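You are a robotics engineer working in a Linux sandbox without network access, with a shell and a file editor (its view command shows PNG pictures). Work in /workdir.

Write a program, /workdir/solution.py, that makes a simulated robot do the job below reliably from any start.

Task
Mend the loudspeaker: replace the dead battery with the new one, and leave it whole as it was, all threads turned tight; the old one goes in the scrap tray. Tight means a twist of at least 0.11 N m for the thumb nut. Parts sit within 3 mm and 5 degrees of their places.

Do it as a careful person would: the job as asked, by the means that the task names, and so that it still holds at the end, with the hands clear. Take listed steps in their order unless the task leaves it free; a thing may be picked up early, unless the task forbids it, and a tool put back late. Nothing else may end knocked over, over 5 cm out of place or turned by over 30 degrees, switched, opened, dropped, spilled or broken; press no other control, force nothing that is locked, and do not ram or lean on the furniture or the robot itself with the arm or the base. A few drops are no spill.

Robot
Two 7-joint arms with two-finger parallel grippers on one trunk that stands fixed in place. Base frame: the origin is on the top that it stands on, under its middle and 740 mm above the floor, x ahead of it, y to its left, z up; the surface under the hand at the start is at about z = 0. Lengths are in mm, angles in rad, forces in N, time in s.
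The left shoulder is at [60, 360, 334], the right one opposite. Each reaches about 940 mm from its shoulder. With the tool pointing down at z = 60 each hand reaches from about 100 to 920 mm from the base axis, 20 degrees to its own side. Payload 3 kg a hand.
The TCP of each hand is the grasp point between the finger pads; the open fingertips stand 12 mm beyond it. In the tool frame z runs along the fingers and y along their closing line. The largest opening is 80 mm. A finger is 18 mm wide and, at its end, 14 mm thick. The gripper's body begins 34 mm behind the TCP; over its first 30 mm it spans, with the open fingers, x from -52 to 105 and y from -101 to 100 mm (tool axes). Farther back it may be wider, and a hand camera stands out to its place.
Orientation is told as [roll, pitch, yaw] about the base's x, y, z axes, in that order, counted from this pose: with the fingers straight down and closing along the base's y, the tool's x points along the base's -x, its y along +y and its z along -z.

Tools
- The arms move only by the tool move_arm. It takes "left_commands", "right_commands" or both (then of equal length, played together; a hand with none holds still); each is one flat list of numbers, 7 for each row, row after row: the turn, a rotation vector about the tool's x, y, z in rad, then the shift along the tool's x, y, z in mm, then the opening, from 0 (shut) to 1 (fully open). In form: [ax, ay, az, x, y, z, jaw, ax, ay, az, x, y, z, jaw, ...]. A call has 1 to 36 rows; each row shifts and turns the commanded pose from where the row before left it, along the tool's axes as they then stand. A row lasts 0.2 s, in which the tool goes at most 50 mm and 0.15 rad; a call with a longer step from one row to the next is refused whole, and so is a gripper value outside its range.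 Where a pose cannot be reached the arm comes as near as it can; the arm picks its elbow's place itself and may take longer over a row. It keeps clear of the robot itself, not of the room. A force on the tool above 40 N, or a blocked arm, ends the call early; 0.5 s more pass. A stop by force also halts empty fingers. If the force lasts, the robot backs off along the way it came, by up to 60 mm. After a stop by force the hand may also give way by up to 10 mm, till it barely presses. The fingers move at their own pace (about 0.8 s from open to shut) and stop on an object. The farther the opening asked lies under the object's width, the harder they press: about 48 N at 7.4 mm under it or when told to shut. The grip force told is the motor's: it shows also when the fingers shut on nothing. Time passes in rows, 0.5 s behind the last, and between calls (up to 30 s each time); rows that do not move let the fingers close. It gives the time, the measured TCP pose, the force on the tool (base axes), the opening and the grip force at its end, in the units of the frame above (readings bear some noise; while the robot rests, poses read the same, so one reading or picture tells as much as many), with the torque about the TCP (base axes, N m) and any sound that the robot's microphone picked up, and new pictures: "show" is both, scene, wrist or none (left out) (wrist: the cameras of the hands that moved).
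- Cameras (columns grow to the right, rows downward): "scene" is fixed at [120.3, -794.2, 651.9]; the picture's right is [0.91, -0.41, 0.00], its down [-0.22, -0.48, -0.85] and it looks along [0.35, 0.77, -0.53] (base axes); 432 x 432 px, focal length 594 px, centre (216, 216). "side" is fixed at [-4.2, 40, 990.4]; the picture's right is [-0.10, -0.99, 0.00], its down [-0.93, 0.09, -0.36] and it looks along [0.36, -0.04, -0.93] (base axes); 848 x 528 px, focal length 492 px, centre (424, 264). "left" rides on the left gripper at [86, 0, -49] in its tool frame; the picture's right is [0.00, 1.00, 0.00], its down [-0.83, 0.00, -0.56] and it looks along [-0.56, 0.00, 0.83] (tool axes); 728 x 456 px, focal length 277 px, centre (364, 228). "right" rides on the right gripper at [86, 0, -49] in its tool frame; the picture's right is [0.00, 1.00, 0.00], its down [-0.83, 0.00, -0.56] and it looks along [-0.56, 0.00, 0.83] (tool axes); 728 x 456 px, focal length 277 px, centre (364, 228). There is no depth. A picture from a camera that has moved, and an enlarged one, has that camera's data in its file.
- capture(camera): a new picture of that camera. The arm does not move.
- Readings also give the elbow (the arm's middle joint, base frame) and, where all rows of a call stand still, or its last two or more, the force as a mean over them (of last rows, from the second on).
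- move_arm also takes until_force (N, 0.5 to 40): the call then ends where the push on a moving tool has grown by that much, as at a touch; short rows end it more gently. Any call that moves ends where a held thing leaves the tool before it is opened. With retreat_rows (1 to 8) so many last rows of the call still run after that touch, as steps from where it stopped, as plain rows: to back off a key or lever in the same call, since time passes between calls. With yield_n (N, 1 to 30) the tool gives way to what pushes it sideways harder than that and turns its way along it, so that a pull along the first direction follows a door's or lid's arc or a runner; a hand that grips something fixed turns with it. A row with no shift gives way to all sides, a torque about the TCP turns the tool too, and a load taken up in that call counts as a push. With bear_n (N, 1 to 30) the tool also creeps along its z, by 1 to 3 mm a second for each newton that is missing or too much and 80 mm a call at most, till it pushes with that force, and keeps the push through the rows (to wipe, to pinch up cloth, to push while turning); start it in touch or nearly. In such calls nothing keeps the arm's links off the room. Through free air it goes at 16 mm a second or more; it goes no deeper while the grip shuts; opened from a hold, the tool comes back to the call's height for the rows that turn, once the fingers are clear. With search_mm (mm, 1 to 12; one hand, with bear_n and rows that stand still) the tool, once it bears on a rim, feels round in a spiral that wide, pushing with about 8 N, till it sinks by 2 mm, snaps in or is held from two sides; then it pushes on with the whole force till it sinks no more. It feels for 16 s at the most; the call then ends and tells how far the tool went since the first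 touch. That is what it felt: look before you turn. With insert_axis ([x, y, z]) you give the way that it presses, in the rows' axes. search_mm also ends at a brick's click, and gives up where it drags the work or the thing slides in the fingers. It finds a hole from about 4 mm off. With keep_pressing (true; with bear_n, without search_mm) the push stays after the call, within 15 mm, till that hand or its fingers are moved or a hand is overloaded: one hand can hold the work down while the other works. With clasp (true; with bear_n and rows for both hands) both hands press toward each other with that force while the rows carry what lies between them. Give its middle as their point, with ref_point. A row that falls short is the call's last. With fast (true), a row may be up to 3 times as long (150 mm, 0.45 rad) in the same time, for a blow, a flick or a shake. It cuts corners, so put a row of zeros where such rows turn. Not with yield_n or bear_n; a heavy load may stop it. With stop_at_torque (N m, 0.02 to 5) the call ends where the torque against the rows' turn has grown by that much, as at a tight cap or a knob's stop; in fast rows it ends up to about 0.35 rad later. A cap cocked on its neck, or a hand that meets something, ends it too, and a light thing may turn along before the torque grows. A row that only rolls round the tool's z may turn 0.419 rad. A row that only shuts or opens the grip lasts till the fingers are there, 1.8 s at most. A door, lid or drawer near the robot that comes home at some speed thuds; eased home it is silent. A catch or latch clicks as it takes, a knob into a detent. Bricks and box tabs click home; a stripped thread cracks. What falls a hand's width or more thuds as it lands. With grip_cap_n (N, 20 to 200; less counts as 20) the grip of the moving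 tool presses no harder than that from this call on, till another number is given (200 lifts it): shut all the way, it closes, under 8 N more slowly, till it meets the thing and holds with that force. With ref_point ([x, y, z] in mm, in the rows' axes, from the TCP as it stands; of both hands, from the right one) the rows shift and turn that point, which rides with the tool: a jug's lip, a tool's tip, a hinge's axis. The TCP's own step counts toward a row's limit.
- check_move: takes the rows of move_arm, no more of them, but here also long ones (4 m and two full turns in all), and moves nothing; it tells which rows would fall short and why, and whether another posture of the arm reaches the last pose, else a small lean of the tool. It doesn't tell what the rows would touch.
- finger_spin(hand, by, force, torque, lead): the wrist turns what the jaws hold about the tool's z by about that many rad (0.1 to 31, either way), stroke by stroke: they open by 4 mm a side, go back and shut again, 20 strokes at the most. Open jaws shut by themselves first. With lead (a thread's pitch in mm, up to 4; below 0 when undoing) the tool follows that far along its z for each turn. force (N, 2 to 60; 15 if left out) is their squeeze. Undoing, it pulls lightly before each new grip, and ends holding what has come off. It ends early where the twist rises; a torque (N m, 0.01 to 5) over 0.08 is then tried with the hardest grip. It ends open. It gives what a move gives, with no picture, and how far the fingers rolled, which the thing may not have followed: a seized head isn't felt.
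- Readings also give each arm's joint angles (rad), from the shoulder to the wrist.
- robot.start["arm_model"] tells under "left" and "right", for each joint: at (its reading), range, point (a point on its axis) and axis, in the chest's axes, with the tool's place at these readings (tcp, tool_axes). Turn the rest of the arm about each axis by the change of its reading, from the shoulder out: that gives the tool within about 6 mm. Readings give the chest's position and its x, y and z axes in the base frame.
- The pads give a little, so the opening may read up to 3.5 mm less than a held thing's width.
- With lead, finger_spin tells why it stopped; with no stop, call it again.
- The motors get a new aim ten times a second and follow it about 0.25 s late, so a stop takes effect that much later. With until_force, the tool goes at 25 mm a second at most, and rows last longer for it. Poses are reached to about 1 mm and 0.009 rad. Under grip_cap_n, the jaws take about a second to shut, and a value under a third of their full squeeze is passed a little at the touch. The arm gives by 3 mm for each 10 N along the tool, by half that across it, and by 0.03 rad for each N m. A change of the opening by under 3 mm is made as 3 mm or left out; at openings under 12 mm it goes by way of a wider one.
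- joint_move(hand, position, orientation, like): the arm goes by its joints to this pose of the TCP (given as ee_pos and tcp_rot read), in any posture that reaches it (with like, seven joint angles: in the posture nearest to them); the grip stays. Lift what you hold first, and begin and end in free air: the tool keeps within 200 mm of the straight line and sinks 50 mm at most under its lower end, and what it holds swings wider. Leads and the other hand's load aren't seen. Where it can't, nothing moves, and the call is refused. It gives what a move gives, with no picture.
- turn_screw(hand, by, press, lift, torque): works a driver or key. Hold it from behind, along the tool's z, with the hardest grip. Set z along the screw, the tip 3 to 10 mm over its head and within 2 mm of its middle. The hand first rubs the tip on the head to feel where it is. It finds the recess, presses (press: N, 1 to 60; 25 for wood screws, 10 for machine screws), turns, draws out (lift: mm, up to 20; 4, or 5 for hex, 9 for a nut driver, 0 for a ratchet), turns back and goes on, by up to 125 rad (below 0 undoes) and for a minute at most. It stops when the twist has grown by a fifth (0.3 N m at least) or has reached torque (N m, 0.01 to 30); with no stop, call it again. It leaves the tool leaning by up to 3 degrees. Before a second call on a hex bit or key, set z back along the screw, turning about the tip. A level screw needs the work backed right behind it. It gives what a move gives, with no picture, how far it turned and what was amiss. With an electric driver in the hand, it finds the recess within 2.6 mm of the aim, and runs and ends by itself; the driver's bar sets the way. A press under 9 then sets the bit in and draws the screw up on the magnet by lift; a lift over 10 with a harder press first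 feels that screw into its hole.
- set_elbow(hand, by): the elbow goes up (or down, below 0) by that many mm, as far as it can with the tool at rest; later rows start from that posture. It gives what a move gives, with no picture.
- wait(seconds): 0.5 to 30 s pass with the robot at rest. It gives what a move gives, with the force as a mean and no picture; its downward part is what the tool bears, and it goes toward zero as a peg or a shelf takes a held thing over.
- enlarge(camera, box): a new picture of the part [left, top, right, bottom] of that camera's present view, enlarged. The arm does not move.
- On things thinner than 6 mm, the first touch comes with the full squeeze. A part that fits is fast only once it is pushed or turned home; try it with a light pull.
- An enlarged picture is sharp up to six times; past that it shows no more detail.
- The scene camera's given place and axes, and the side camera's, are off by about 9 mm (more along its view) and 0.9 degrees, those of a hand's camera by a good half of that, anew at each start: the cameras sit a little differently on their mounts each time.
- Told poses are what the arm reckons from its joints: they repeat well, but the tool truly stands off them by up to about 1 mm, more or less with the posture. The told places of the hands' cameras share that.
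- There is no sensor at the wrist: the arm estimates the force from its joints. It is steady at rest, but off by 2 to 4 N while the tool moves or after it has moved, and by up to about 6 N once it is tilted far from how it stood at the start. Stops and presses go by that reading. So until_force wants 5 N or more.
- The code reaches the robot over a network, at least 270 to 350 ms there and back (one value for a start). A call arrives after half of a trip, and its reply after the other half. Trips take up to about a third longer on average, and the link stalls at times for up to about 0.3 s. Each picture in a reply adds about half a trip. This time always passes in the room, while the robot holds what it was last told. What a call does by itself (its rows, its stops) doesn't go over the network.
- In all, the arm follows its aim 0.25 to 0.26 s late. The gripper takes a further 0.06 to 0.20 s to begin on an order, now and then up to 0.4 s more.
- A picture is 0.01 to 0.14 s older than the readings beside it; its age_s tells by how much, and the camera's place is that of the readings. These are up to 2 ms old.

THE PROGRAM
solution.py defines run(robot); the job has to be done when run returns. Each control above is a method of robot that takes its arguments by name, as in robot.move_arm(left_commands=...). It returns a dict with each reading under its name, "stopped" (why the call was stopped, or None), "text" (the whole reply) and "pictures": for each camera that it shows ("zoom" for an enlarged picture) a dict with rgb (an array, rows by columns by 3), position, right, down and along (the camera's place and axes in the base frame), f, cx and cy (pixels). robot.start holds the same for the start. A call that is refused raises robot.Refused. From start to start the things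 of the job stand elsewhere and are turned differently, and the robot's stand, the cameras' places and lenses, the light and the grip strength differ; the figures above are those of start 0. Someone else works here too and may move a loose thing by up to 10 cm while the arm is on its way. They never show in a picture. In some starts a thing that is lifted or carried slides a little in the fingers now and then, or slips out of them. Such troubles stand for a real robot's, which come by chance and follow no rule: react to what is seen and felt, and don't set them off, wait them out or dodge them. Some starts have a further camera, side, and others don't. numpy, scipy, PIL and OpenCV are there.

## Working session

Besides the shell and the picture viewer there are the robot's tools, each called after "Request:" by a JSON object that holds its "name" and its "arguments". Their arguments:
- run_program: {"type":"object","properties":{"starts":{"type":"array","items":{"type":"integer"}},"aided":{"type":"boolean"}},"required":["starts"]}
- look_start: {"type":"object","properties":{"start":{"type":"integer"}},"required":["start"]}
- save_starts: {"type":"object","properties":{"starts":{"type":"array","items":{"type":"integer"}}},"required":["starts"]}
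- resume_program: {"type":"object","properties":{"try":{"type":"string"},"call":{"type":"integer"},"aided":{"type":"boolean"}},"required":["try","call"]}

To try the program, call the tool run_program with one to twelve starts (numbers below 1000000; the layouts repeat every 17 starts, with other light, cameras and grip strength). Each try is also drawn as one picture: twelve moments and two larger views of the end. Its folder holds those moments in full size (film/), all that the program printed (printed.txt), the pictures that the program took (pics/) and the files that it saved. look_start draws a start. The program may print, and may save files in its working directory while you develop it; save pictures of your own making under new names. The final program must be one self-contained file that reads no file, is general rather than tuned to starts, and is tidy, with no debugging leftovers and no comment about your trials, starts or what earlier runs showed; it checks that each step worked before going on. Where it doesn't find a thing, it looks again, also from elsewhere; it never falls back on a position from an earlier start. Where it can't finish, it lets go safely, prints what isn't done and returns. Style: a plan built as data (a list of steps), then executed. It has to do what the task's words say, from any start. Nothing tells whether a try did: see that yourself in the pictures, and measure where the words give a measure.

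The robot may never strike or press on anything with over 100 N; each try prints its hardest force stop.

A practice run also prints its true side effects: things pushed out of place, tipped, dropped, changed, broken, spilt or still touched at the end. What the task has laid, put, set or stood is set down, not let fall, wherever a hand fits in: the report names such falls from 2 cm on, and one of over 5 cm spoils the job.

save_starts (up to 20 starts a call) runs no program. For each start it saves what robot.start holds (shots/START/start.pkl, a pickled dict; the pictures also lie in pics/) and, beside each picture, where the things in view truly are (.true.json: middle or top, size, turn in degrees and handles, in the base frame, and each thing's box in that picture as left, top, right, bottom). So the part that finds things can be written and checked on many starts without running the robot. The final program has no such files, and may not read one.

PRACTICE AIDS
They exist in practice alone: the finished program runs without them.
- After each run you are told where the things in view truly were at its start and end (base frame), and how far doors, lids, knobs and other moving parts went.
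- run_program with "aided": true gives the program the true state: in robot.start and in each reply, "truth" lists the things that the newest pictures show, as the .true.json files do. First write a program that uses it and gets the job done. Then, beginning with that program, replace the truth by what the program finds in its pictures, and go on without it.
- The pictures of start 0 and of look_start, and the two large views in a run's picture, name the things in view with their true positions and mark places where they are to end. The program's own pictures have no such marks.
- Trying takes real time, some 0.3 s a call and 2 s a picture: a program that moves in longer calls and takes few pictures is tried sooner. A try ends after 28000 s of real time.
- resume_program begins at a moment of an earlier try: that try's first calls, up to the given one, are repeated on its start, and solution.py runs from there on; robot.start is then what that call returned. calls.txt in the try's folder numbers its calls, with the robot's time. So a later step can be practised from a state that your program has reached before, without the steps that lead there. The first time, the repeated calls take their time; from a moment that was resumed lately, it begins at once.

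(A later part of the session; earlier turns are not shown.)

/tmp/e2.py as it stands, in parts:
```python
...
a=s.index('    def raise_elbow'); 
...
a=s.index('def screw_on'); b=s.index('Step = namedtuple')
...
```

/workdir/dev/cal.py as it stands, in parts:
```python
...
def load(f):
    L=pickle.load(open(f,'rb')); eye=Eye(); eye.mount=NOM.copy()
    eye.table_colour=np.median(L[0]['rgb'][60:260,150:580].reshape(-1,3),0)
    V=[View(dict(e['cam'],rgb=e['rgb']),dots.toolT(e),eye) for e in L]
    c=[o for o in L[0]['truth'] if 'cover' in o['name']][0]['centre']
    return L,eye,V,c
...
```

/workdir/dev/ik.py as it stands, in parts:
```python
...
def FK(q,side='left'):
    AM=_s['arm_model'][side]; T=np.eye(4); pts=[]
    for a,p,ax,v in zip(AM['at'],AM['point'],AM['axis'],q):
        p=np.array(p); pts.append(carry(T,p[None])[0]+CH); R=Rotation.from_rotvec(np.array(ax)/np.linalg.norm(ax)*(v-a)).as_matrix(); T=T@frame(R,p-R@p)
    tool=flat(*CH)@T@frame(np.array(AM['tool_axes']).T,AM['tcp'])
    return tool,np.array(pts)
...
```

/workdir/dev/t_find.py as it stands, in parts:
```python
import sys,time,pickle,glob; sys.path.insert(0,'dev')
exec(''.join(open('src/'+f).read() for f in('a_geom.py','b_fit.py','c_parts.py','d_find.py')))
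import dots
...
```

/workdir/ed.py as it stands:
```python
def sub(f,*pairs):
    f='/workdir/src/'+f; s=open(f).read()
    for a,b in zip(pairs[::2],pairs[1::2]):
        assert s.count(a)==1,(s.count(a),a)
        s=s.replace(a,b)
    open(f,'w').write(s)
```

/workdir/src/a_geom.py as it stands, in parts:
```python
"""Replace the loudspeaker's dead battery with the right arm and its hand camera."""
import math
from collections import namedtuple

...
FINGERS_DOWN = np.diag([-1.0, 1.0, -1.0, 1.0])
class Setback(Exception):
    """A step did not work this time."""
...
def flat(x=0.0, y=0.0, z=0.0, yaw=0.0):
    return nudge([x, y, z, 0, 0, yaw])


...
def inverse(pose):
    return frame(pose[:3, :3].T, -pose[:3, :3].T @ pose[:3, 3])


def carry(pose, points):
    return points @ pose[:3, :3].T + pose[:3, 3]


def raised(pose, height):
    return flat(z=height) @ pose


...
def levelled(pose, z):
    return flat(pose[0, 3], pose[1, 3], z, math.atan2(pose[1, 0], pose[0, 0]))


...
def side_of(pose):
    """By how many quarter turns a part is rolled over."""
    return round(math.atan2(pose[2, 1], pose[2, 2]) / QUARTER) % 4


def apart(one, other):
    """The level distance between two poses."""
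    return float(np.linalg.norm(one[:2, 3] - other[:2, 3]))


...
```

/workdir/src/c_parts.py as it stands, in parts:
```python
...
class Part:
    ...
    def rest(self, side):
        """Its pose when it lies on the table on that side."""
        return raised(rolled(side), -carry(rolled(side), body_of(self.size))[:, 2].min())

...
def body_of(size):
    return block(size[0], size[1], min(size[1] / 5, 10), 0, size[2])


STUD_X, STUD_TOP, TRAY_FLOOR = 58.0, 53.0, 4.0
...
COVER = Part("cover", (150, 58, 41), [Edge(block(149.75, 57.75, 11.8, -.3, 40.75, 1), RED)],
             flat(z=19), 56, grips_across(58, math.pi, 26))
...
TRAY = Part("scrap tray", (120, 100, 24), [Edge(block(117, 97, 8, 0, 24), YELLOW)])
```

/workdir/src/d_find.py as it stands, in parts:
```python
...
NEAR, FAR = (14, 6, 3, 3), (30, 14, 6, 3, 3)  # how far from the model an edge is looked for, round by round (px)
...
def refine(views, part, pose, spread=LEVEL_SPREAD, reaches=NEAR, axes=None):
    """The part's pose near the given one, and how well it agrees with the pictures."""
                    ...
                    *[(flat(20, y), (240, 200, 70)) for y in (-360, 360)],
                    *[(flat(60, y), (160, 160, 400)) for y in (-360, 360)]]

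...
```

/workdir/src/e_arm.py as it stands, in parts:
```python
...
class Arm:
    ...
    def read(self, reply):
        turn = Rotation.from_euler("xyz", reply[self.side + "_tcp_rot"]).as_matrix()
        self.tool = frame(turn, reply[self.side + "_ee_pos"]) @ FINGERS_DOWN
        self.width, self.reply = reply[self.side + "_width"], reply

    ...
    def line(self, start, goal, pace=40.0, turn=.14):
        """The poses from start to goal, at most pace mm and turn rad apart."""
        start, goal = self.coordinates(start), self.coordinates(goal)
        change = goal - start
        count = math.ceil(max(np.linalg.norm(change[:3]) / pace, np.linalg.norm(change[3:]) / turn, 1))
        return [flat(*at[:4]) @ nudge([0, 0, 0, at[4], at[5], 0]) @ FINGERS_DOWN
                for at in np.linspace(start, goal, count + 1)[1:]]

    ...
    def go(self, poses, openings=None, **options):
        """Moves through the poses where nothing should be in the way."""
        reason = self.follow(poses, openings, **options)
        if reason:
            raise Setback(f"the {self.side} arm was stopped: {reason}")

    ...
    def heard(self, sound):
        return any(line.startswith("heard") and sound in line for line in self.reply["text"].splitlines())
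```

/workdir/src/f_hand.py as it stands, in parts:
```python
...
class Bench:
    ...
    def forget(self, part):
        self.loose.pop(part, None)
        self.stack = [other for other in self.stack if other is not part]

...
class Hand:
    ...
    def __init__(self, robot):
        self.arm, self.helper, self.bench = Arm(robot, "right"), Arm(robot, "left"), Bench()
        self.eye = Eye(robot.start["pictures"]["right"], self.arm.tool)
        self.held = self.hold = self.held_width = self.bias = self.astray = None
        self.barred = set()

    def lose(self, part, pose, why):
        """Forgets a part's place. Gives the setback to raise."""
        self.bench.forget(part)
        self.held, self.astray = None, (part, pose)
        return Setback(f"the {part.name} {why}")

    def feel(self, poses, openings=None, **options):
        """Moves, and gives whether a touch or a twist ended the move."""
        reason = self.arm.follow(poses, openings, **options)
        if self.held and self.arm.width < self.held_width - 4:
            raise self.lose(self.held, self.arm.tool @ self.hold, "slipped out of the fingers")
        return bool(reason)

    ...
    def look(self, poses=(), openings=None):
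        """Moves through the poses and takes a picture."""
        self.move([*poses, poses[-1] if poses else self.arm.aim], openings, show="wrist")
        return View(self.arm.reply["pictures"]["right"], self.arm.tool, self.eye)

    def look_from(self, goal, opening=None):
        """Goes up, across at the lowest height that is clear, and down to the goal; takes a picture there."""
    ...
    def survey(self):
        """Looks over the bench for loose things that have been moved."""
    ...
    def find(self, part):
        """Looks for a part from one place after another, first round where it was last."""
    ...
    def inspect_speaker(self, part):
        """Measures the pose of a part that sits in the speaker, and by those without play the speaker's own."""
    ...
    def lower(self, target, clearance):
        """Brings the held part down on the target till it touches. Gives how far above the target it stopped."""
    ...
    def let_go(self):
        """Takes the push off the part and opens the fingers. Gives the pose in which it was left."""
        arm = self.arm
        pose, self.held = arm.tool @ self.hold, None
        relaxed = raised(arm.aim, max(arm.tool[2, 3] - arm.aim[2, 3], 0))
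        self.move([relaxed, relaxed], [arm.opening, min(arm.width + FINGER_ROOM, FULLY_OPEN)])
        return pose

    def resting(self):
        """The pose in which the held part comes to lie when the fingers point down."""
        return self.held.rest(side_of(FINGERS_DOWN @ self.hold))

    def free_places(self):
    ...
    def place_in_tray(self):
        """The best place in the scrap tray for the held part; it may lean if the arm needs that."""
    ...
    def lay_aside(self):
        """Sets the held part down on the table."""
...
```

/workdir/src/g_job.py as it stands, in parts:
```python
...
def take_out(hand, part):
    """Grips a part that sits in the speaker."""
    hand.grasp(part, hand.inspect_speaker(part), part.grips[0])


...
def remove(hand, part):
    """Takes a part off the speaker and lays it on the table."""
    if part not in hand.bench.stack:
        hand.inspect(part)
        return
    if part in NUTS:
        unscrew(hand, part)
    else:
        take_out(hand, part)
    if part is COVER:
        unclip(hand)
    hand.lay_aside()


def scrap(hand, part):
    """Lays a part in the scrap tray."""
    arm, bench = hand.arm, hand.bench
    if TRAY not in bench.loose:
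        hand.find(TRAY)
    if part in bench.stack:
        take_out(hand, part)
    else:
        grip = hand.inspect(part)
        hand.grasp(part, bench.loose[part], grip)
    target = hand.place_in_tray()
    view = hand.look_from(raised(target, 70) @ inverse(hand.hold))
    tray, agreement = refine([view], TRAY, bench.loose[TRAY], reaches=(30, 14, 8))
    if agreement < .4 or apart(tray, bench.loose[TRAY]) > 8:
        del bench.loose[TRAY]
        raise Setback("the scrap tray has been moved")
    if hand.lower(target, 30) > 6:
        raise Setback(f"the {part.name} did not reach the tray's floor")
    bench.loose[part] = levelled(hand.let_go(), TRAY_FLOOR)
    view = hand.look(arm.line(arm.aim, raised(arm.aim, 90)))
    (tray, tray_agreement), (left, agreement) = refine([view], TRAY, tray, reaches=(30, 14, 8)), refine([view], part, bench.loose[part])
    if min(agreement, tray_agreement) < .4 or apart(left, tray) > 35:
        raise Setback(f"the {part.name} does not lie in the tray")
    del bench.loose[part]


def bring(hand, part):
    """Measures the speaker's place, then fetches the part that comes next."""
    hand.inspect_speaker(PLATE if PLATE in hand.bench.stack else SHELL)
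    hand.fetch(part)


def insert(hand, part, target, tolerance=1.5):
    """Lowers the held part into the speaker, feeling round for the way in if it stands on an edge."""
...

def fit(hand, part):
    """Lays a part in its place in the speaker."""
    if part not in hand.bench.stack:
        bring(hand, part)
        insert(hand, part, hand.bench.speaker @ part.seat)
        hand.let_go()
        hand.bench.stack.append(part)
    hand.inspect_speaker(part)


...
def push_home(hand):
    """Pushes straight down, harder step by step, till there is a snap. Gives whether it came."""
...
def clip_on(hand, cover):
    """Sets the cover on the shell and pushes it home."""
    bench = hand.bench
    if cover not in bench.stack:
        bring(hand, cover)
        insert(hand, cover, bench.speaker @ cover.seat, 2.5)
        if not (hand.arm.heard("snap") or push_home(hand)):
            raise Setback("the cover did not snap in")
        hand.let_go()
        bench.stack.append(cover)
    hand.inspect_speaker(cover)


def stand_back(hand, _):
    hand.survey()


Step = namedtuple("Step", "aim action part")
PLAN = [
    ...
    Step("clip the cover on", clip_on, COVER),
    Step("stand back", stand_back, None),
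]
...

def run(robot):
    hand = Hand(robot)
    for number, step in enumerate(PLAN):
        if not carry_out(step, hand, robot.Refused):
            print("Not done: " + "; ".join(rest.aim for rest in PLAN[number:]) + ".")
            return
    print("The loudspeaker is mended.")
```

```bash
cd /workdir && cat > dev/q.py <<'EOF'
exec(open('dev/ik.py').read().split("if __name__")[0])
def seg(a,b,c):
    t=np.clip((c-a[:2])@(b-a)[:2]/((b-a)[:2]@(b-a)[:2]),0,1); p=a+t*(b-a); return np.linalg.norm(p[:2]-c),p
R=[]
for d in sorted(glob.glob('runs/02[2-9]*')+glob.glob('runs/03*')):
    try: L=pickle.load(open(d+'/log.pkl','rb'))
    except Exception: continue
    txt=open(d+'/out.txt').read()
    for m in L.get('moves',[]):
        n,c,aim,tool,q,st=m
        T,p=FK(np.array(q),'right')
        if np.linalg.norm(T[:3,3]-tool[:3,3])>15: continue
        bad=any(l.startswith('#%d '%n) and 'meet the robot' in l for l in txt.splitlines())
        R.append((min(seg(p[3],p[4],np.zeros(2))[0],seg(p[0],p[3],np.zeros(2))[0]),bad,d[5:],n,tool[:3,3].round(),p[3].round(),p[4].round(),round(q[2],2)))
for r in sorted(R,key=lambda r:r[0])[:25]: print(round(r[0]),*r[1:])
print()
for r in R:
    if r[1]: print(round(r[0]),*r[1:])
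EOF
python dev/q.py
```

```text
51 False 028_start37 78 [205. 141.  81.] [ -48. -140.  550.] [136.  87. 288.] -0.97
51 False 028_start37 79 [204. 142.  26.] [ -23. -113.  531.] [134.  89. 233.] -0.73
51 False 028_start37 80 [204. 141.  26.] [ -23. -113.  531.] [134.  89. 233.] -0.73
54 False 023_start18 72 [268. 138.  65.] [ -40. -108.  515.] [190.  97. 272.] 2.14
54 False 023_start18 70 [268. 138.  64.] [ -40. -108.  515.] [190.  96. 271.] 2.14
54 False 023_start18 55 [268. 138.  61.] [ -39. -106.  514.] [190.  97. 268.] 2.15
54 False 023_start18 56 [268. 138.  61.] [ -39. -106.  514.] [190.  97. 268.] 2.15
55 False 030_start42 219 [188. 138.  13.] [ -10. -113.  535.] [121.  82. 220.] -0.61
56 False 023_start18 58 [268. 138.  61.] [ -35. -107.  517.] [190.  96. 268.] 2.17
56 False 023_start18 62 [268. 138.  62.] [ -35. -108.  518.] [190.  96. 269.] 2.17
56 False 023_start18 66 [268. 138.  63.] [ -35. -108.  518.] [191.  96. 270.] 2.16
57 False 023_start18 64 [268. 138.  62.] [ -35. -108.  518.] [191.  96. 269.] 2.17
57 False 023_start18 54 [268. 138.  91.] [ -47. -118.  526.] [192.  95. 298.] 2.06
57 False 030_start42 218 [188. 139.  13.] [  -6. -113.  537.] [122.  82. 221.] -0.6
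57 False 023_start18 60 [268. 138.  61.] [ -33. -107.  518.] [192.  96. 268.] 2.17
57 False 023_start18 68 [268. 138.  63.] [ -34. -108.  519.] [191.  95. 271.] 2.17
59 False 023_start26 56 [318. 188.  92.] [ -6. -86. 498.] [242. 144. 299.] 2.14
59 False 023_start26 60 [317. 188.  61.] [  3. -77. 487.] [242. 144. 268.] 2.22
59 False 023_start26 55 [319. 130. 112.] [ -44. -103.  507.] [239.  95. 319.] 1.95
59 False 023_start0 190 [318.  89.  63.] [-47. -96. 493.] [234.  65. 270.] 2.02
60 False 023_start26 64 [318. 189.  62.] [  3. -78. 489.] [242. 143. 269.] 2.22
60 False 023_start26 62 [318. 189.  61.] [  5. -78. 489.] [242. 144. 269.] 2.23
60 False 023_start26 68 [318. 189.  63.] [  4. -78. 489.] [243. 143. 269.] 2.23
60 False 023_start26 72 [318. 188.  65.] [  4. -79. 490.] [243. 143. 271.] 2.22
60 False 023_start26 70 [318. 188.  63.] [  4. -79. 491.] [242. 143. 270.] 2.23

107 True 022_start0 189 [286. -52. 237.] [-180. -158.  425.] [200. -58. 445.] 1.26
106 True 022_start0 194 [286. -51. 236.] [-180. -158.  425.] [199. -56. 443.] 1.26
107 True 022_start0 199 [285. -52. 237.] [-181. -160.  424.] [198. -58. 444.] 1.26
233 True 029_start37 116 [250. 314. 109.] [ 219. -142.  518.] [253. 168. 279.] 0.52
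216 True 030_start37 118 [251. 317. 108.] [ 198. -132.  523.] [245. 172. 280.] 0.39
181 True 030_start37 202 [237. 290. 103.] [ 161. -117.  528.] [225. 203. 310.] 0.22
```

```bash
cd /workdir && cat > /tmp/e2.py <<'EOF'
from ed import sub
sub('d_find.py','(160, 160, 400)','(200, 200, 400)')
sub('g_job.py',
'''    target = hand.place_in_tray()
    view = hand.look_from(raised(target, 70) @ inverse(hand.hold))
    tray, agreement = refine([view], TRAY, bench.loose[TRAY], reaches=(30, 14, 8))
    if agreement < .4 or apart(tray, bench.loose[TRAY]) > 8:
        del bench.loose[TRAY]
        raise Setback("the scrap tray has been moved")
    if hand.lower(target, 30) > 6:
        raise Setback(f"the {part.name} did not reach the tray's floor")
    bench.loose[part] = levelled(hand.let_go(), TRAY_FLOOR)
    view = hand.look(arm.line(arm.aim, raised(arm.aim, 90)))
    (tray, tray_agreement), (left, agreement) = refine([view], TRAY, tray, reaches=(30, 14, 8)), refine([view], part, bench.loose[part])
    if min(agreement, tray_agreement) < .4 or apart(left, tray) > 35:
        raise Setback(f"the {part.name} does not lie in the tray")
    del bench.loose[part]
''','''    target = hand.place_in_tray()
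    check_tray(bench, hand.look_from(raised(target, 70) @ inverse(hand.hold)))
    if hand.lower(target, 30) > 6:
        raise Setback(f"the {part.name} did not reach the tray's floor")
    left = levelled(hand.let_go() @ inverse(hand.resting(part)), TRAY_FLOOR) @ hand.resting(part)
    view = hand.look(arm.line(arm.aim, raised(arm.aim, 90)))
    left, agreement = refine([view], part, left, reaches=FAR)
    if agreement < .4 or not in_tray(bench, part, left):
        raise hand.lose(part, left, "does not lie in the tray")
''',
'''def scrap(hand, part):
    """Lays a part in the scrap tray."""
    arm, bench = hand.arm, hand.bench
    if TRAY not in bench.loose:
        hand.find(TRAY)
    if part in bench.stack:
        take_out(hand, part)
''','''def check_tray(bench, view):
    tray, agreement = refine([view], TRAY, bench.loose[TRAY], reaches=(30, 14, 8))
    if agreement < .4 or apart(tray, bench.loose[TRAY]) > 8:
        del bench.loose[TRAY]
        raise Setback("the scrap tray has been moved")


def in_tray(bench, part, pose):
    corners = carry(inverse(bench.loose[TRAY]) @ pose, body_of(part.size))
    return np.all(np.abs(corners[:, :2]) < np.array(TRAY.size[:2]) / 2 + 2) and corners[:, 2].min() < TRAY_FLOOR + 4


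def scrap(hand, part):
    """Lays a part in the scrap tray."""
    arm, bench = hand.arm, hand.bench
    if TRAY not in bench.loose:
        hand.find(TRAY)
    if part in bench.stack:
        take_out(hand, part)
    elif in_tray(bench, part, bench.loose[part]):
        return bench.forget(part)
''',
'''    if part not in hand.bench.stack:
        bring(hand, part)
        insert(hand, part, hand.bench.speaker @ part.seat)
        hand.let_go()
        hand.bench.stack.append(part)
    hand.inspect_speaker(part)
''','''    bring(hand, part)
    insert(hand, part, hand.bench.speaker @ part.seat)
    leave(hand, part)
''',
'''def fit(hand, part):
''','''def leave(hand, part):
    """Lets go of a part in the speaker and checks that it sits there."""
    pose = hand.let_go()
    hand.bench.stack.append(part)
    try:
        hand.inspect_speaker(part)
    except Setback:
        raise hand.lose(part, pose, "does not sit in its place") from None


def fit(hand, part):
''',
'''    bench = hand.bench
    if cover not in bench.stack:
        bring(hand, cover)
        insert(hand, cover, bench.speaker @ cover.seat, 2.5)
        if not (hand.arm.heard("snap") or push_home(hand)):
            raise Setback("the cover did not snap in")
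        hand.let_go()
        bench.stack.append(cover)
    hand.inspect_speaker(cover)
''','''    bring(hand, cover)
    insert(hand, cover, hand.bench.speaker @ cover.seat, 2.5)
    if not (hand.arm.heard("snap") or push_home(hand)):
        raise Setback("the cover did not snap in")
    hand.let_go()
    hand.bench.stack.append(cover)


def stand_back(hand, cover):
    """Checks the closed speaker and lifts the hand clear."""
    hand.inspect_speaker(cover)
    hand.survey()
''',
'''

def stand_back(hand, _):
    hand.survey()
''','',
'''    Step("stand back", stand_back, None),''','''    Step("check the speaker and stand back", stand_back, None),''',
'''def stand_back(hand, cover):
    """Checks the closed speaker and lifts the hand clear."""
    hand.inspect_speaker(cover)
''','''def stand_back(hand, _):
    hand.inspect_speaker(COVER)
''',
'''def run(robot):
''','''def withdraw(hand, refused):
    """Sets down what the hand holds, opens it and lifts it clear, as far as each of these can be done."""
    arm = hand.arm
    for action in (lambda: hand.held and hand.lay_aside(),
                   lambda: hand.held and hand.feel(arm.line(arm.aim, raised(arm.aim, -arm.aim[2, 3])), until_force=8),
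                   hand.let_go, lambda: arm.go(arm.line(arm.aim, raised(arm.aim, max(300 - arm.aim[2, 3], 0))))):
        with contextlib.suppress(Setback, refused):
            action()


def run(robot):
''',
'''            print("Not done: "''','''            withdraw(hand, robot.Refused)
            print("Not done: "''')
sub('a_geom.py','import math\n','import contextlib\nimport math\n')
sub('f_hand.py',
'''        self.held = self.hold = self.held_width = self.bias = self.astray = None
''','''        self.held = self.held_width = self.astray = None
        self.hold = self.bias = flat()
''',
'''    def resting(self):
        """The pose in which the held part comes to lie when the fingers point down."""
        return self.held.rest(side_of(FINGERS_DOWN @ self.hold))
''','''    def resting(self):
        """The pose in which the held part comes to lie when the fingers point down."""
        return self.held.rest(side_of(FINGERS_DOWN @ self.hold))
''')
sub('g_job.py',
'''    left = levelled(hand.let_go() @ inverse(hand.resting(part)), TRAY_FLOOR) @ hand.resting(part)
''','''    rest = hand.resting()
    left = levelled(hand.let_go(), TRAY_FLOOR) @ rest
''')
EOF
python /tmp/e2.py; ./build.sh; grep -n "def stand_back" -A4 src/g_job.py
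```

```text
1433 solution.py
250:def stand_back(hand, _):
251-    hand.inspect_speaker(COVER)
252-    hand.survey()
253-
254-
```

Request:
{"name": "run_program", "arguments": {"starts": [51,52,53,54,55,56,57,58,59,60,61,62], "aided": true}}

```text
start 51: the program ran to its end; ended at 753 s after 214 calls; force stops 0; side effects: none; picture: runs/031_start51/film.png
truly, at the start (base frame, mm): new battery middle [201.0, -104.0, 5.0], turned -62.0 degrees; grille cover middle [318.0, 30.0, 40.0], turned -90.0 degrees; scrap tray top [366.0, -155.0, 4.0], turned -103.0 degrees; power bank sleeve middle [468.0, -425.0, 41.0], turned -90.0 degrees; scrap tray middle [366.0, -155.0, 12.0], turned 77.0 degrees; leaflet middle [586.0, -18.0, 133.0], turned -95.0 degrees; round cell middle [258.0, -380.0, 36.0], turned -90.0 degrees; round cell middle [258.0, -414.0, 36.0], turned -90.0 degrees; upper cell spacer middle [403.0, -490.0, 12.0], turned -90.0 degrees; round cell middle [258.0, -448.0, 36.0], turned -90.0 degrees; lower cell spacer middle [338.0, -490.0, 7.0], turned -90.0 degrees; round cell middle [258.0, -482.0, 36.0], turned -90.0 degrees; round cell middle [258.0, -516.0, 36.0], turned -90.0 degrees; speaker back shell middle [318.0, 30.0, 28.0], turned -90.0 degrees; round cell middle [258.0, -550.0, 36.0], turned -90.0 degrees
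truly, at the end (base frame, mm): new battery middle [318.0, 29.0, 23.0], turned -90.0 degrees; grille cover middle [318.0, 30.0, 40.0], turned -89.0 degrees; dead battery middle [369.0, -154.0, 9.0], turned -163.0 degrees; scrap tray top [366.0, -155.0, 4.0], turned -103.0 degrees; speaker back shell middle [318.0, 30.0, 28.0], turned -90.0 degrees; scrap tray middle [366.0, -155.0, 12.0], turned 77.0 degrees; leaflet middle [586.0, -18.0, 133.0], turned -95.0 degrees
The loudspeaker is mended. cpu 18

start 52: the program ran to its end; ended at 772 s after 217 calls; force stops 0; side effects: none; picture: runs/031_start52/film.png
truly, at the start (base frame, mm): new battery middle [153.0, 117.0, 5.0], turned -145.0 degrees; grille cover middle [268.0, 80.0, 40.0], turned -90.0 degrees; scrap tray top [216.0, -171.0, 4.0], turned 133.0 degrees; leaflet middle [509.0, 50.0, 133.0], turned -84.0 degrees; power bank sleeve middle [418.0, -375.0, 41.0], turned -90.0 degrees; scrap tray middle [216.0, -171.0, 12.0], turned -47.0 degrees; speaker back shell middle [268.0, 80.0, 28.0], turned -90.0 degrees; upper cell spacer middle [353.0, -440.0, 12.0], turned -90.0 degrees
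truly, at the end (base frame, mm): new battery middle [268.0, 79.0, 23.0], turned -90.0 degrees; grille cover middle [268.0, 80.0, 40.0], turned -90.0 degrees; dead battery middle [217.0, -169.0, 9.0], turned -167.0 degrees; scrap tray top [216.0, -171.0, 4.0], turned 133.0 degrees; leaflet middle [509.0, 50.0, 133.0], turned -84.0 degrees; speaker back shell middle [268.0, 80.0, 28.0], turned -90.0 degrees; scrap tray middle [216.0, -171.0, 12.0], turned -47.0 degrees
The loudspeaker is mended. cpu 18

start 53: the program ran to its end; ended at 826 s after 226 calls; force stops 0; side effects: sp back tipped; sp back was pushed out of place; picture: runs/031_start53/film.png
truly, at the start (base frame, mm): new battery middle [222.0, -42.0, 5.0], turned -56.0 degrees; grille cover middle [318.0, 80.0, 40.0], turned -90.0 degrees; scrap tray top [383.0, -163.0, 4.0], turned 73.0 degrees; leaflet middle [613.0, 176.0, 133.0], turned -96.0 degrees; power bank sleeve middle [468.0, -375.0, 41.0], turned -90.0 degrees; scrap tray middle [383.0, -163.0, 12.0], turned -107.0 degrees; upper cell spacer middle [403.0, -440.0, 12.0], turned -90.0 degrees; round cell middle [258.0, -330.0, 36.0], turned -90.0 degrees; round cell middle [258.0, -364.0, 36.0], turned -90.0 degrees; lower cell spacer middle [338.0, -440.0, 7.0], turned -90.0 degrees; round cell middle [258.0, -398.0, 36.0], turned -90.0 degrees; round cell middle [258.0, -432.0, 36.0], turned -90.0 degrees; round cell middle [258.0, -466.0, 36.0], turned -90.0 degrees; usb module middle [408.0, -555.0, 6.0], turned -90.0 degrees; speaker back shell middle [318.0, 80.0, 28.0], turned -90.0 degrees
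truly, at the end (base frame, mm): new battery middle [342.0, 76.0, 30.0], turned -90.0 degrees; amplifier board middle [351.0, 76.0, 28.0], turned -90.0 degrees; driver plate middle [356.0, 76.0, 27.0], turned -90.0 degrees; thumb nut middle [369.0, 134.0, 25.0], turned -88.0 degrees; thumb nut middle [369.0, 18.0, 25.0], turned -84.0 degrees; grille cover middle [209.0, 80.0, 21.0], turned -90.0 degrees; dead battery middle [385.0, -162.0, 9.0], turned -77.0 degrees; scrap tray top [383.0, -163.0, 4.0], turned 73.0 degrees; speaker back shell middle [346.0, 76.0, 30.0], turned -90.0 degrees; leaflet middle [613.0, 176.0, 133.0], turned -96.0 degrees; scrap tray middle [383.0, -163.0, 12.0], turned -107.0 degrees
While trying to screw the left nut tight: the fingers missed the left nut.
While trying to clip the cover on: the cover did not go into its place.
While trying to clip the cover on: the driver plate does not sit in its place.
While trying to clip the cover on: the driver plate does not sit in its place.
While trying to clip the cover on: the driver plate does not sit in its place.
While trying to clip the cover on: the driver plate does not sit in its place.
Not done: clip the cover on; check the speaker and stand back. cpu 21

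start 54: the program ran to its end; ended at 797 s after 222 calls; force stops 0; side effects: none; picture: runs/031_start54/film.png
truly, at the start (base frame, mm): new battery middle [352.0, -41.0, 5.0], turned -27.0 degrees; grille cover middle [318.0, 130.0, 40.0], turned -90.0 degrees; scrap tray top [373.0, -181.0, 4.0], turned 103.0 degrees; leaflet middle [583.0, 198.0, 133.0], turned -93.0 degrees; power bank sleeve middle [468.0, -325.0, 41.0], turned -90.0 degrees; scrap tray middle [373.0, -181.0, 12.0], turned -77.0 degrees; speaker back shell middle [318.0, 130.0, 28.0], turned -90.0 degrees; upper cell spacer middle [403.0, -390.0, 12.0], turned -90.0 degrees; round cell middle [258.0, -314.0, 36.0], turned -90.0 degrees; lower cell spacer middle [338.0, -390.0, 7.0], turned -90.0 degrees; round cell middle [258.0, -348.0, 36.0], turned -90.0 degrees; round cell middle [258.0, -382.0, 36.0], turned -90.0 degrees
truly, at the end (base frame, mm): new battery middle [318.0, 129.0, 23.0], turned -90.0 degrees; grille cover middle [318.0, 130.0, 40.0], turned -90.0 degrees; dead battery middle [375.0, -184.0, 9.0], turned 164.0 degrees; scrap tray top [373.0, -181.0, 4.0], turned 103.0 degrees; speaker back shell middle [318.0, 130.0, 28.0], turned -90.0 degrees; leaflet middle [583.0, 198.0, 133.0], turned -93.0 degrees; scrap tray middle [373.0, -181.0, 12.0], turned -77.0 degrees
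The loudspeaker is mended. cpu 18

start 55: the program ran to its end; ended at 797 s after 223 calls; force stops 0; side effects: none; picture: runs/031_start55/film.png
truly, at the start (base frame, mm): new battery middle [405.0, -39.0, 5.0], turned -126.0 degrees; grille cover middle [318.0, 130.0, 40.0], turned -90.0 degrees; scrap tray top [258.0, -100.0, 4.0], turned 55.0 degrees; leaflet middle [576.0, 37.0, 133.0], turned -83.0 degrees; power bank sleeve middle [468.0, -325.0, 41.0], turned -90.0 degrees; scrap tray middle [258.0, -100.0, 12.0], turned -125.0 degrees; speaker back shell middle [318.0, 130.0, 28.0], turned -90.0 degrees; upper cell spacer middle [403.0, -390.0, 12.0], turned -90.0 degrees; round cell middle [258.0, -280.0, 36.0], turned -90.0 degrees; round cell middle [258.0, -314.0, 36.0], turned -90.0 degrees; lower cell spacer middle [338.0, -390.0, 7.0], turned -90.0 degrees
truly, at the end (base frame, mm): new battery middle [318.0, 130.0, 23.0], turned -90.0 degrees; grille cover middle [318.0, 130.0, 40.0], turned -90.0 degrees; dead battery middle [260.0, -100.0, 9.0], turned -94.0 degrees; scrap tray top [258.0, -100.0, 4.0], turned 55.0 degrees; leaflet middle [576.0, 37.0, 133.0], turned -83.0 degrees; speaker back shell middle [318.0, 130.0, 28.0], turned -90.0 degrees; scrap tray middle [258.0, -100.0, 12.0], turned -125.0 degrees
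The loudspeaker is mended. cpu 18

start 56: the program ran to its end; ended at 320 s after 97 calls; force stops 0; side effects: none; picture: runs/031_start56/film.png
truly, at the start (base frame, mm): new battery middle [151.0, 48.0, 5.0], turned 158.0 degrees; grille cover middle [318.0, 230.0, 40.0], turned -90.0 degrees; scrap tray top [264.0, -37.0, 4.0], turned 177.0 degrees; leaflet middle [561.0, 303.0, 133.0], turned -95.0 degrees; power bank sleeve middle [468.0, -225.0, 41.0], turned -90.0 degrees; speaker back shell middle [318.0, 230.0, 28.0], turned -90.0 degrees
truly, at the end (base frame, mm): new battery middle [151.0, 48.0, 5.0], turned 158.0 degrees; amplifier board middle [319.0, 230.0, 34.0], turned -90.0 degrees; driver plate middle [266.0, 365.0, 8.0], turned 1.0 degrees; thumb nut middle [235.0, 65.0, 5.0], turned 32.0 degrees; thumb nut middle [191.0, 125.0, 5.0], turned 27.0 degrees; grille cover middle [400.0, -10.0, 21.0], turned -90.0 degrees; dead battery middle [318.0, 230.0, 23.0], turned -89.0 degrees; scrap tray top [264.0, -37.0, 4.0], turned 177.0 degrees; speaker back shell middle [318.0, 230.0, 28.0], turned -90.0 degrees; leaflet middle [561.0, 303.0, 133.0], turned -95.0 degrees; scrap tray middle [264.0, -37.0, 12.0], turned -3.0 degrees
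While trying to take out the board: a pose was out of reach.
While trying to take out the board: a pose was out of reach.
While trying to take out the board: a pose was out of reach.
While trying to take out the board: a pose was out of reach.
While trying to take out the board: a pose was out of reach.
Not done: take out the board; put the dead battery in the scrap tray; put in the new battery; put back the board; put back the driver plate; screw the right nut cpu 7

start 57: the program ran to its end; ended at 792 s after 219 calls; force stops 0; side effects: none; picture: runs/031_start57/film.png
truly, at the start (base frame, mm): new battery middle [353.0, 155.0, 5.0], turned 175.0 degrees; grille cover middle [268.0, 130.0, 40.0], turned -90.0 degrees; scrap tray top [257.0, -97.0, 4.0], turned -104.0 degrees; leaflet middle [535.0, 140.0, 133.0], turned -93.0 degrees; power bank sleeve middle [418.0, -325.0, 41.0], turned -90.0 degrees
truly, at the end (base frame, mm): new battery middle [268.0, 129.0, 23.0], turned -90.0 degrees; grille cover middle [268.0, 130.0, 40.0], turned -90.0 degrees; dead battery middle [259.0, -96.0, 9.0], turned -104.0 degrees; scrap tray top [257.0, -97.0, 4.0], turned -104.0 degrees; speaker back shell middle [268.0, 130.0, 28.0], turned -90.0 degrees; scrap tray middle [257.0, -97.0, 12.0], turned 76.0 degrees; leaflet middle [535.0, 140.0, 133.0], turned -93.0 degrees
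The loudspeaker is mended. cpu 18

start 58: the program ran to its end; ended at 742 s after 201 calls; force stops 1, the hardest at 49 N; side effects: none; picture: runs/031_start58/film.png
truly, at the start (base frame, mm): new battery middle [355.0, 6.0, 5.0], turned 64.0 degrees; grille cover middle [268.0, 80.0, 40.0], turned -90.0 degrees; scrap tray top [324.0, -130.0, 4.0], turned -107.0 degrees; leaflet middle [514.0, 119.0, 133.0], turned -93.0 degrees; power bank sleeve middle [418.0, -375.0, 41.0], turned -90.0 degrees; scrap tray middle [324.0, -130.0, 12.0], turned 73.0 degrees; speaker back shell middle [268.0, 80.0, 28.0], turned -90.0 degrees; upper cell spacer middle [353.0, -440.0, 12.0], turned -90.0 degrees; round cell middle [208.0, -330.0, 36.0], turned -90.0 degrees; round cell middle [208.0, -364.0, 36.0], turned -90.0 degrees
truly, at the end (base frame, mm): new battery middle [263.0, 99.0, 28.0], turned -143.0 degrees; amplifier board middle [263.0, 100.0, 39.0], turned -142.0 degrees; driver plate middle [263.0, 100.0, 44.0], turned -142.0 degrees; thumb nut middle [426.0, -183.0, 5.0], turned 143.0 degrees; thumb nut middle [217.0, 64.0, 56.0], turned -172.0 degrees; grille cover middle [295.0, 290.0, 21.0], turned -90.0 degrees; dead battery middle [324.0, -129.0, 9.0], turned -107.0 degrees; scrap tray top [324.0, -130.0, 4.0], turned -107.0 degrees; speaker back shell middle [263.0, 99.0, 33.0], turned -142.0 degrees; leaflet middle [514.0, 119.0, 133.0], turned -93.0 degrees; scrap tray middle [324.0, -130.0, 12.0], turned 73.0 degrees
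While trying to screw the left nut tight: the left nut did not go into its place.
While trying to screw the left nut tight: the driver plate does not sit in its place.
While trying to screw the left nut tight: the driver plate does not sit in its place.
While trying to screw the left nut tight: the driver plate does not sit in its place.
While trying to screw the left nut tight: the driver plate does not sit in its place.
Not done: screw the left nut tight; clip the cover on; check the speaker and stand back. cpu 20

start 59: the program ran to its end; ended at 797 s after 219 calls; force stops 0; side effects: none; picture: runs/031_start59/film.png
truly, at the start (base frame, mm): new battery middle [226.0, 200.0, 5.0], turned 66.0 degrees; grille cover middle [318.0, 30.0, 40.0], turned -90.0 degrees; scrap tray top [381.0, -281.0, 4.0], turned 93.0 degrees; leaflet middle [523.0, 59.0, 133.0], turned -88.0 degrees; power bank sleeve middle [468.0, -425.0, 41.0], turned -90.0 degrees; scrap tray middle [381.0, -281.0, 12.0], turned -87.0 degrees; upper cell spacer middle [403.0, -490.0, 12.0], turned -90.0 degrees; round cell middle [258.0, -380.0, 36.0], turned -90.0 degrees; round cell middle [258.0, -414.0, 36.0], turned -90.0 degrees; lower cell spacer middle [338.0, -490.0, 7.0], turned -90.0 degrees; round cell middle [258.0, -448.0, 36.0], turned -90.0 degrees; round cell middle [258.0, -482.0, 36.0], turned -90.0 degrees
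truly, at the end (base frame, mm): new battery middle [318.0, 30.0, 23.0], turned -90.0 degrees; grille cover middle [318.0, 30.0, 40.0], turned -90.0 degrees; dead battery middle [382.0, -283.0, 9.0], turned -88.0 degrees; scrap tray top [381.0, -281.0, 4.0], turned 93.0 degrees; leaflet middle [523.0, 59.0, 133.0], turned -88.0 degrees; speaker back shell middle [318.0, 30.0, 28.0], turned -90.0 degrees; scrap tray middle [381.0, -281.0, 12.0], turned -87.0 degrees
The loudspeaker is mended. cpu 18

start 60: the program ran to its end; ended at 818 s after 234 calls; force stops 0; side effects: none; picture: runs/031_start60/film.png
truly, at the start (base frame, mm): new battery middle [414.0, 163.0, 5.0], turned 44.0 degrees; grille cover middle [318.0, 130.0, 40.0], turned -90.0 degrees; scrap tray top [429.0, -93.0, 4.0], turned 168.0 degrees; leaflet middle [570.0, 249.0, 133.0], turned -87.0 degrees; scrap tray middle [429.0, -93.0, 12.0], turned -12.0 degrees; power bank sleeve middle [468.0, -325.0, 41.0], turned -90.0 degrees; speaker back shell middle [318.0, 130.0, 28.0], turned -90.0 degrees
truly, at the end (base frame, mm): new battery middle [318.0, 130.0, 23.0], turned -89.0 degrees; grille cover middle [318.0, 130.0, 40.0], turned -90.0 degrees; dead battery middle [431.0, -92.0, 9.0], turned -102.0 degrees; scrap tray top [429.0, -93.0, 4.0], turned 168.0 degrees; speaker back shell middle [318.0, 130.0, 28.0], turned -90.0 degrees; scrap tray middle [429.0, -93.0, 12.0], turned -12.0 degrees; leaflet middle [570.0, 249.0, 133.0], turned -87.0 degrees
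While trying to put back the board: the fingers missed the board.
The loudspeaker is mended. cpu 20

start 61: the program ran to its end; ended at 414 s after 120 calls; force stops 0; side effects: none; picture: runs/031_start61/film.png
truly, at the start (base frame, mm): new battery middle [425.0, 267.0, 5.0], turned -113.0 degrees; grille cover middle [318.0, 230.0, 40.0], turned -90.0 degrees; scrap tray top [400.0, -23.0, 4.0], turned -170.0 degrees; leaflet middle [601.0, 309.0, 133.0], turned -92.0 degrees; scrap tray middle [400.0, -23.0, 12.0], turned 10.0 degrees; speaker back shell middle [318.0, 230.0, 28.0], turned -90.0 degrees; power bank sleeve middle [468.0, -225.0, 41.0], turned -90.0 degrees
truly, at the end (base frame, mm): new battery middle [425.0, 267.0, 5.0], turned -113.0 degrees; amplifier board middle [309.0, 97.0, 5.0], turned 1.0 degrees; driver plate middle [205.0, -24.0, 8.0], turned -90.0 degrees; thumb nut middle [279.0, 35.0, 5.0], turned 57.0 degrees; thumb nut middle [401.0, 109.0, 5.0], turned 28.0 degrees; grille cover middle [205.0, 155.0, 21.0], turned -90.0 degrees; dead battery middle [400.0, -22.0, 9.0], turned -79.0 degrees; scrap tray top [400.0, -23.0, 4.0], turned -170.0 degrees; speaker back shell middle [318.0, 230.0, 28.0], turned -90.0 degrees; leaflet middle [601.0, 309.0, 133.0], turned -92.0 degrees; scrap tray middle [400.0, -23.0, 12.0], turned 10.0 degrees
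While trying to put in the new battery: a pose was out of reach.
While trying to put in the new battery: a pose was out of reach.
While trying to put in the new battery: a pose was out of reach.
While trying to put in the new battery: a pose was out of reach.
While trying to put in the new battery: a pose was out of reach.
Not done: put in the new battery; put back the board; put back the driver plate; screw the right nut tight; screw the left nut tight; clip the cover on; check t cpu 17

start 62: the program ran to its end; ended at 799 s after 223 calls; force stops 0; side effects: none; picture: runs/031_start62/film.png
truly, at the start (base frame, mm): new battery middle [398.0, 24.0, 5.0], turned -154.0 degrees; grille cover middle [318.0, 130.0, 40.0], turned -90.0 degrees; scrap tray top [297.0, -107.0, 4.0], turned 101.0 degrees; leaflet middle [571.0, 18.0, 133.0], turned -86.0 degrees; power bank sleeve middle [468.0, -325.0, 41.0], turned -90.0 degrees; speaker back shell middle [318.0, 130.0, 28.0], turned -90.0 degrees; upper cell spacer middle [403.0, -390.0, 12.0], turned -90.0 degrees; scrap tray middle [297.0, -107.0, 12.0], turned -79.0 degrees
truly, at the end (base frame, mm): new battery middle [318.0, 130.0, 23.0], turned -90.0 degrees; grille cover middle [318.0, 130.0, 40.0], turned -90.0 degrees; dead battery middle [297.0, -104.0, 9.0], turned -79.0 degrees; scrap tray top [297.0, -107.0, 4.0], turned 101.0 degrees; leaflet middle [571.0, 18.0, 133.0], turned -86.0 degrees; speaker back shell middle [318.0, 130.0, 28.0], turned -90.0 degrees; scrap tray middle [297.0, -107.0, 12.0], turned -79.0 degrees
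The loudspeaker is mended. cpu 18
```

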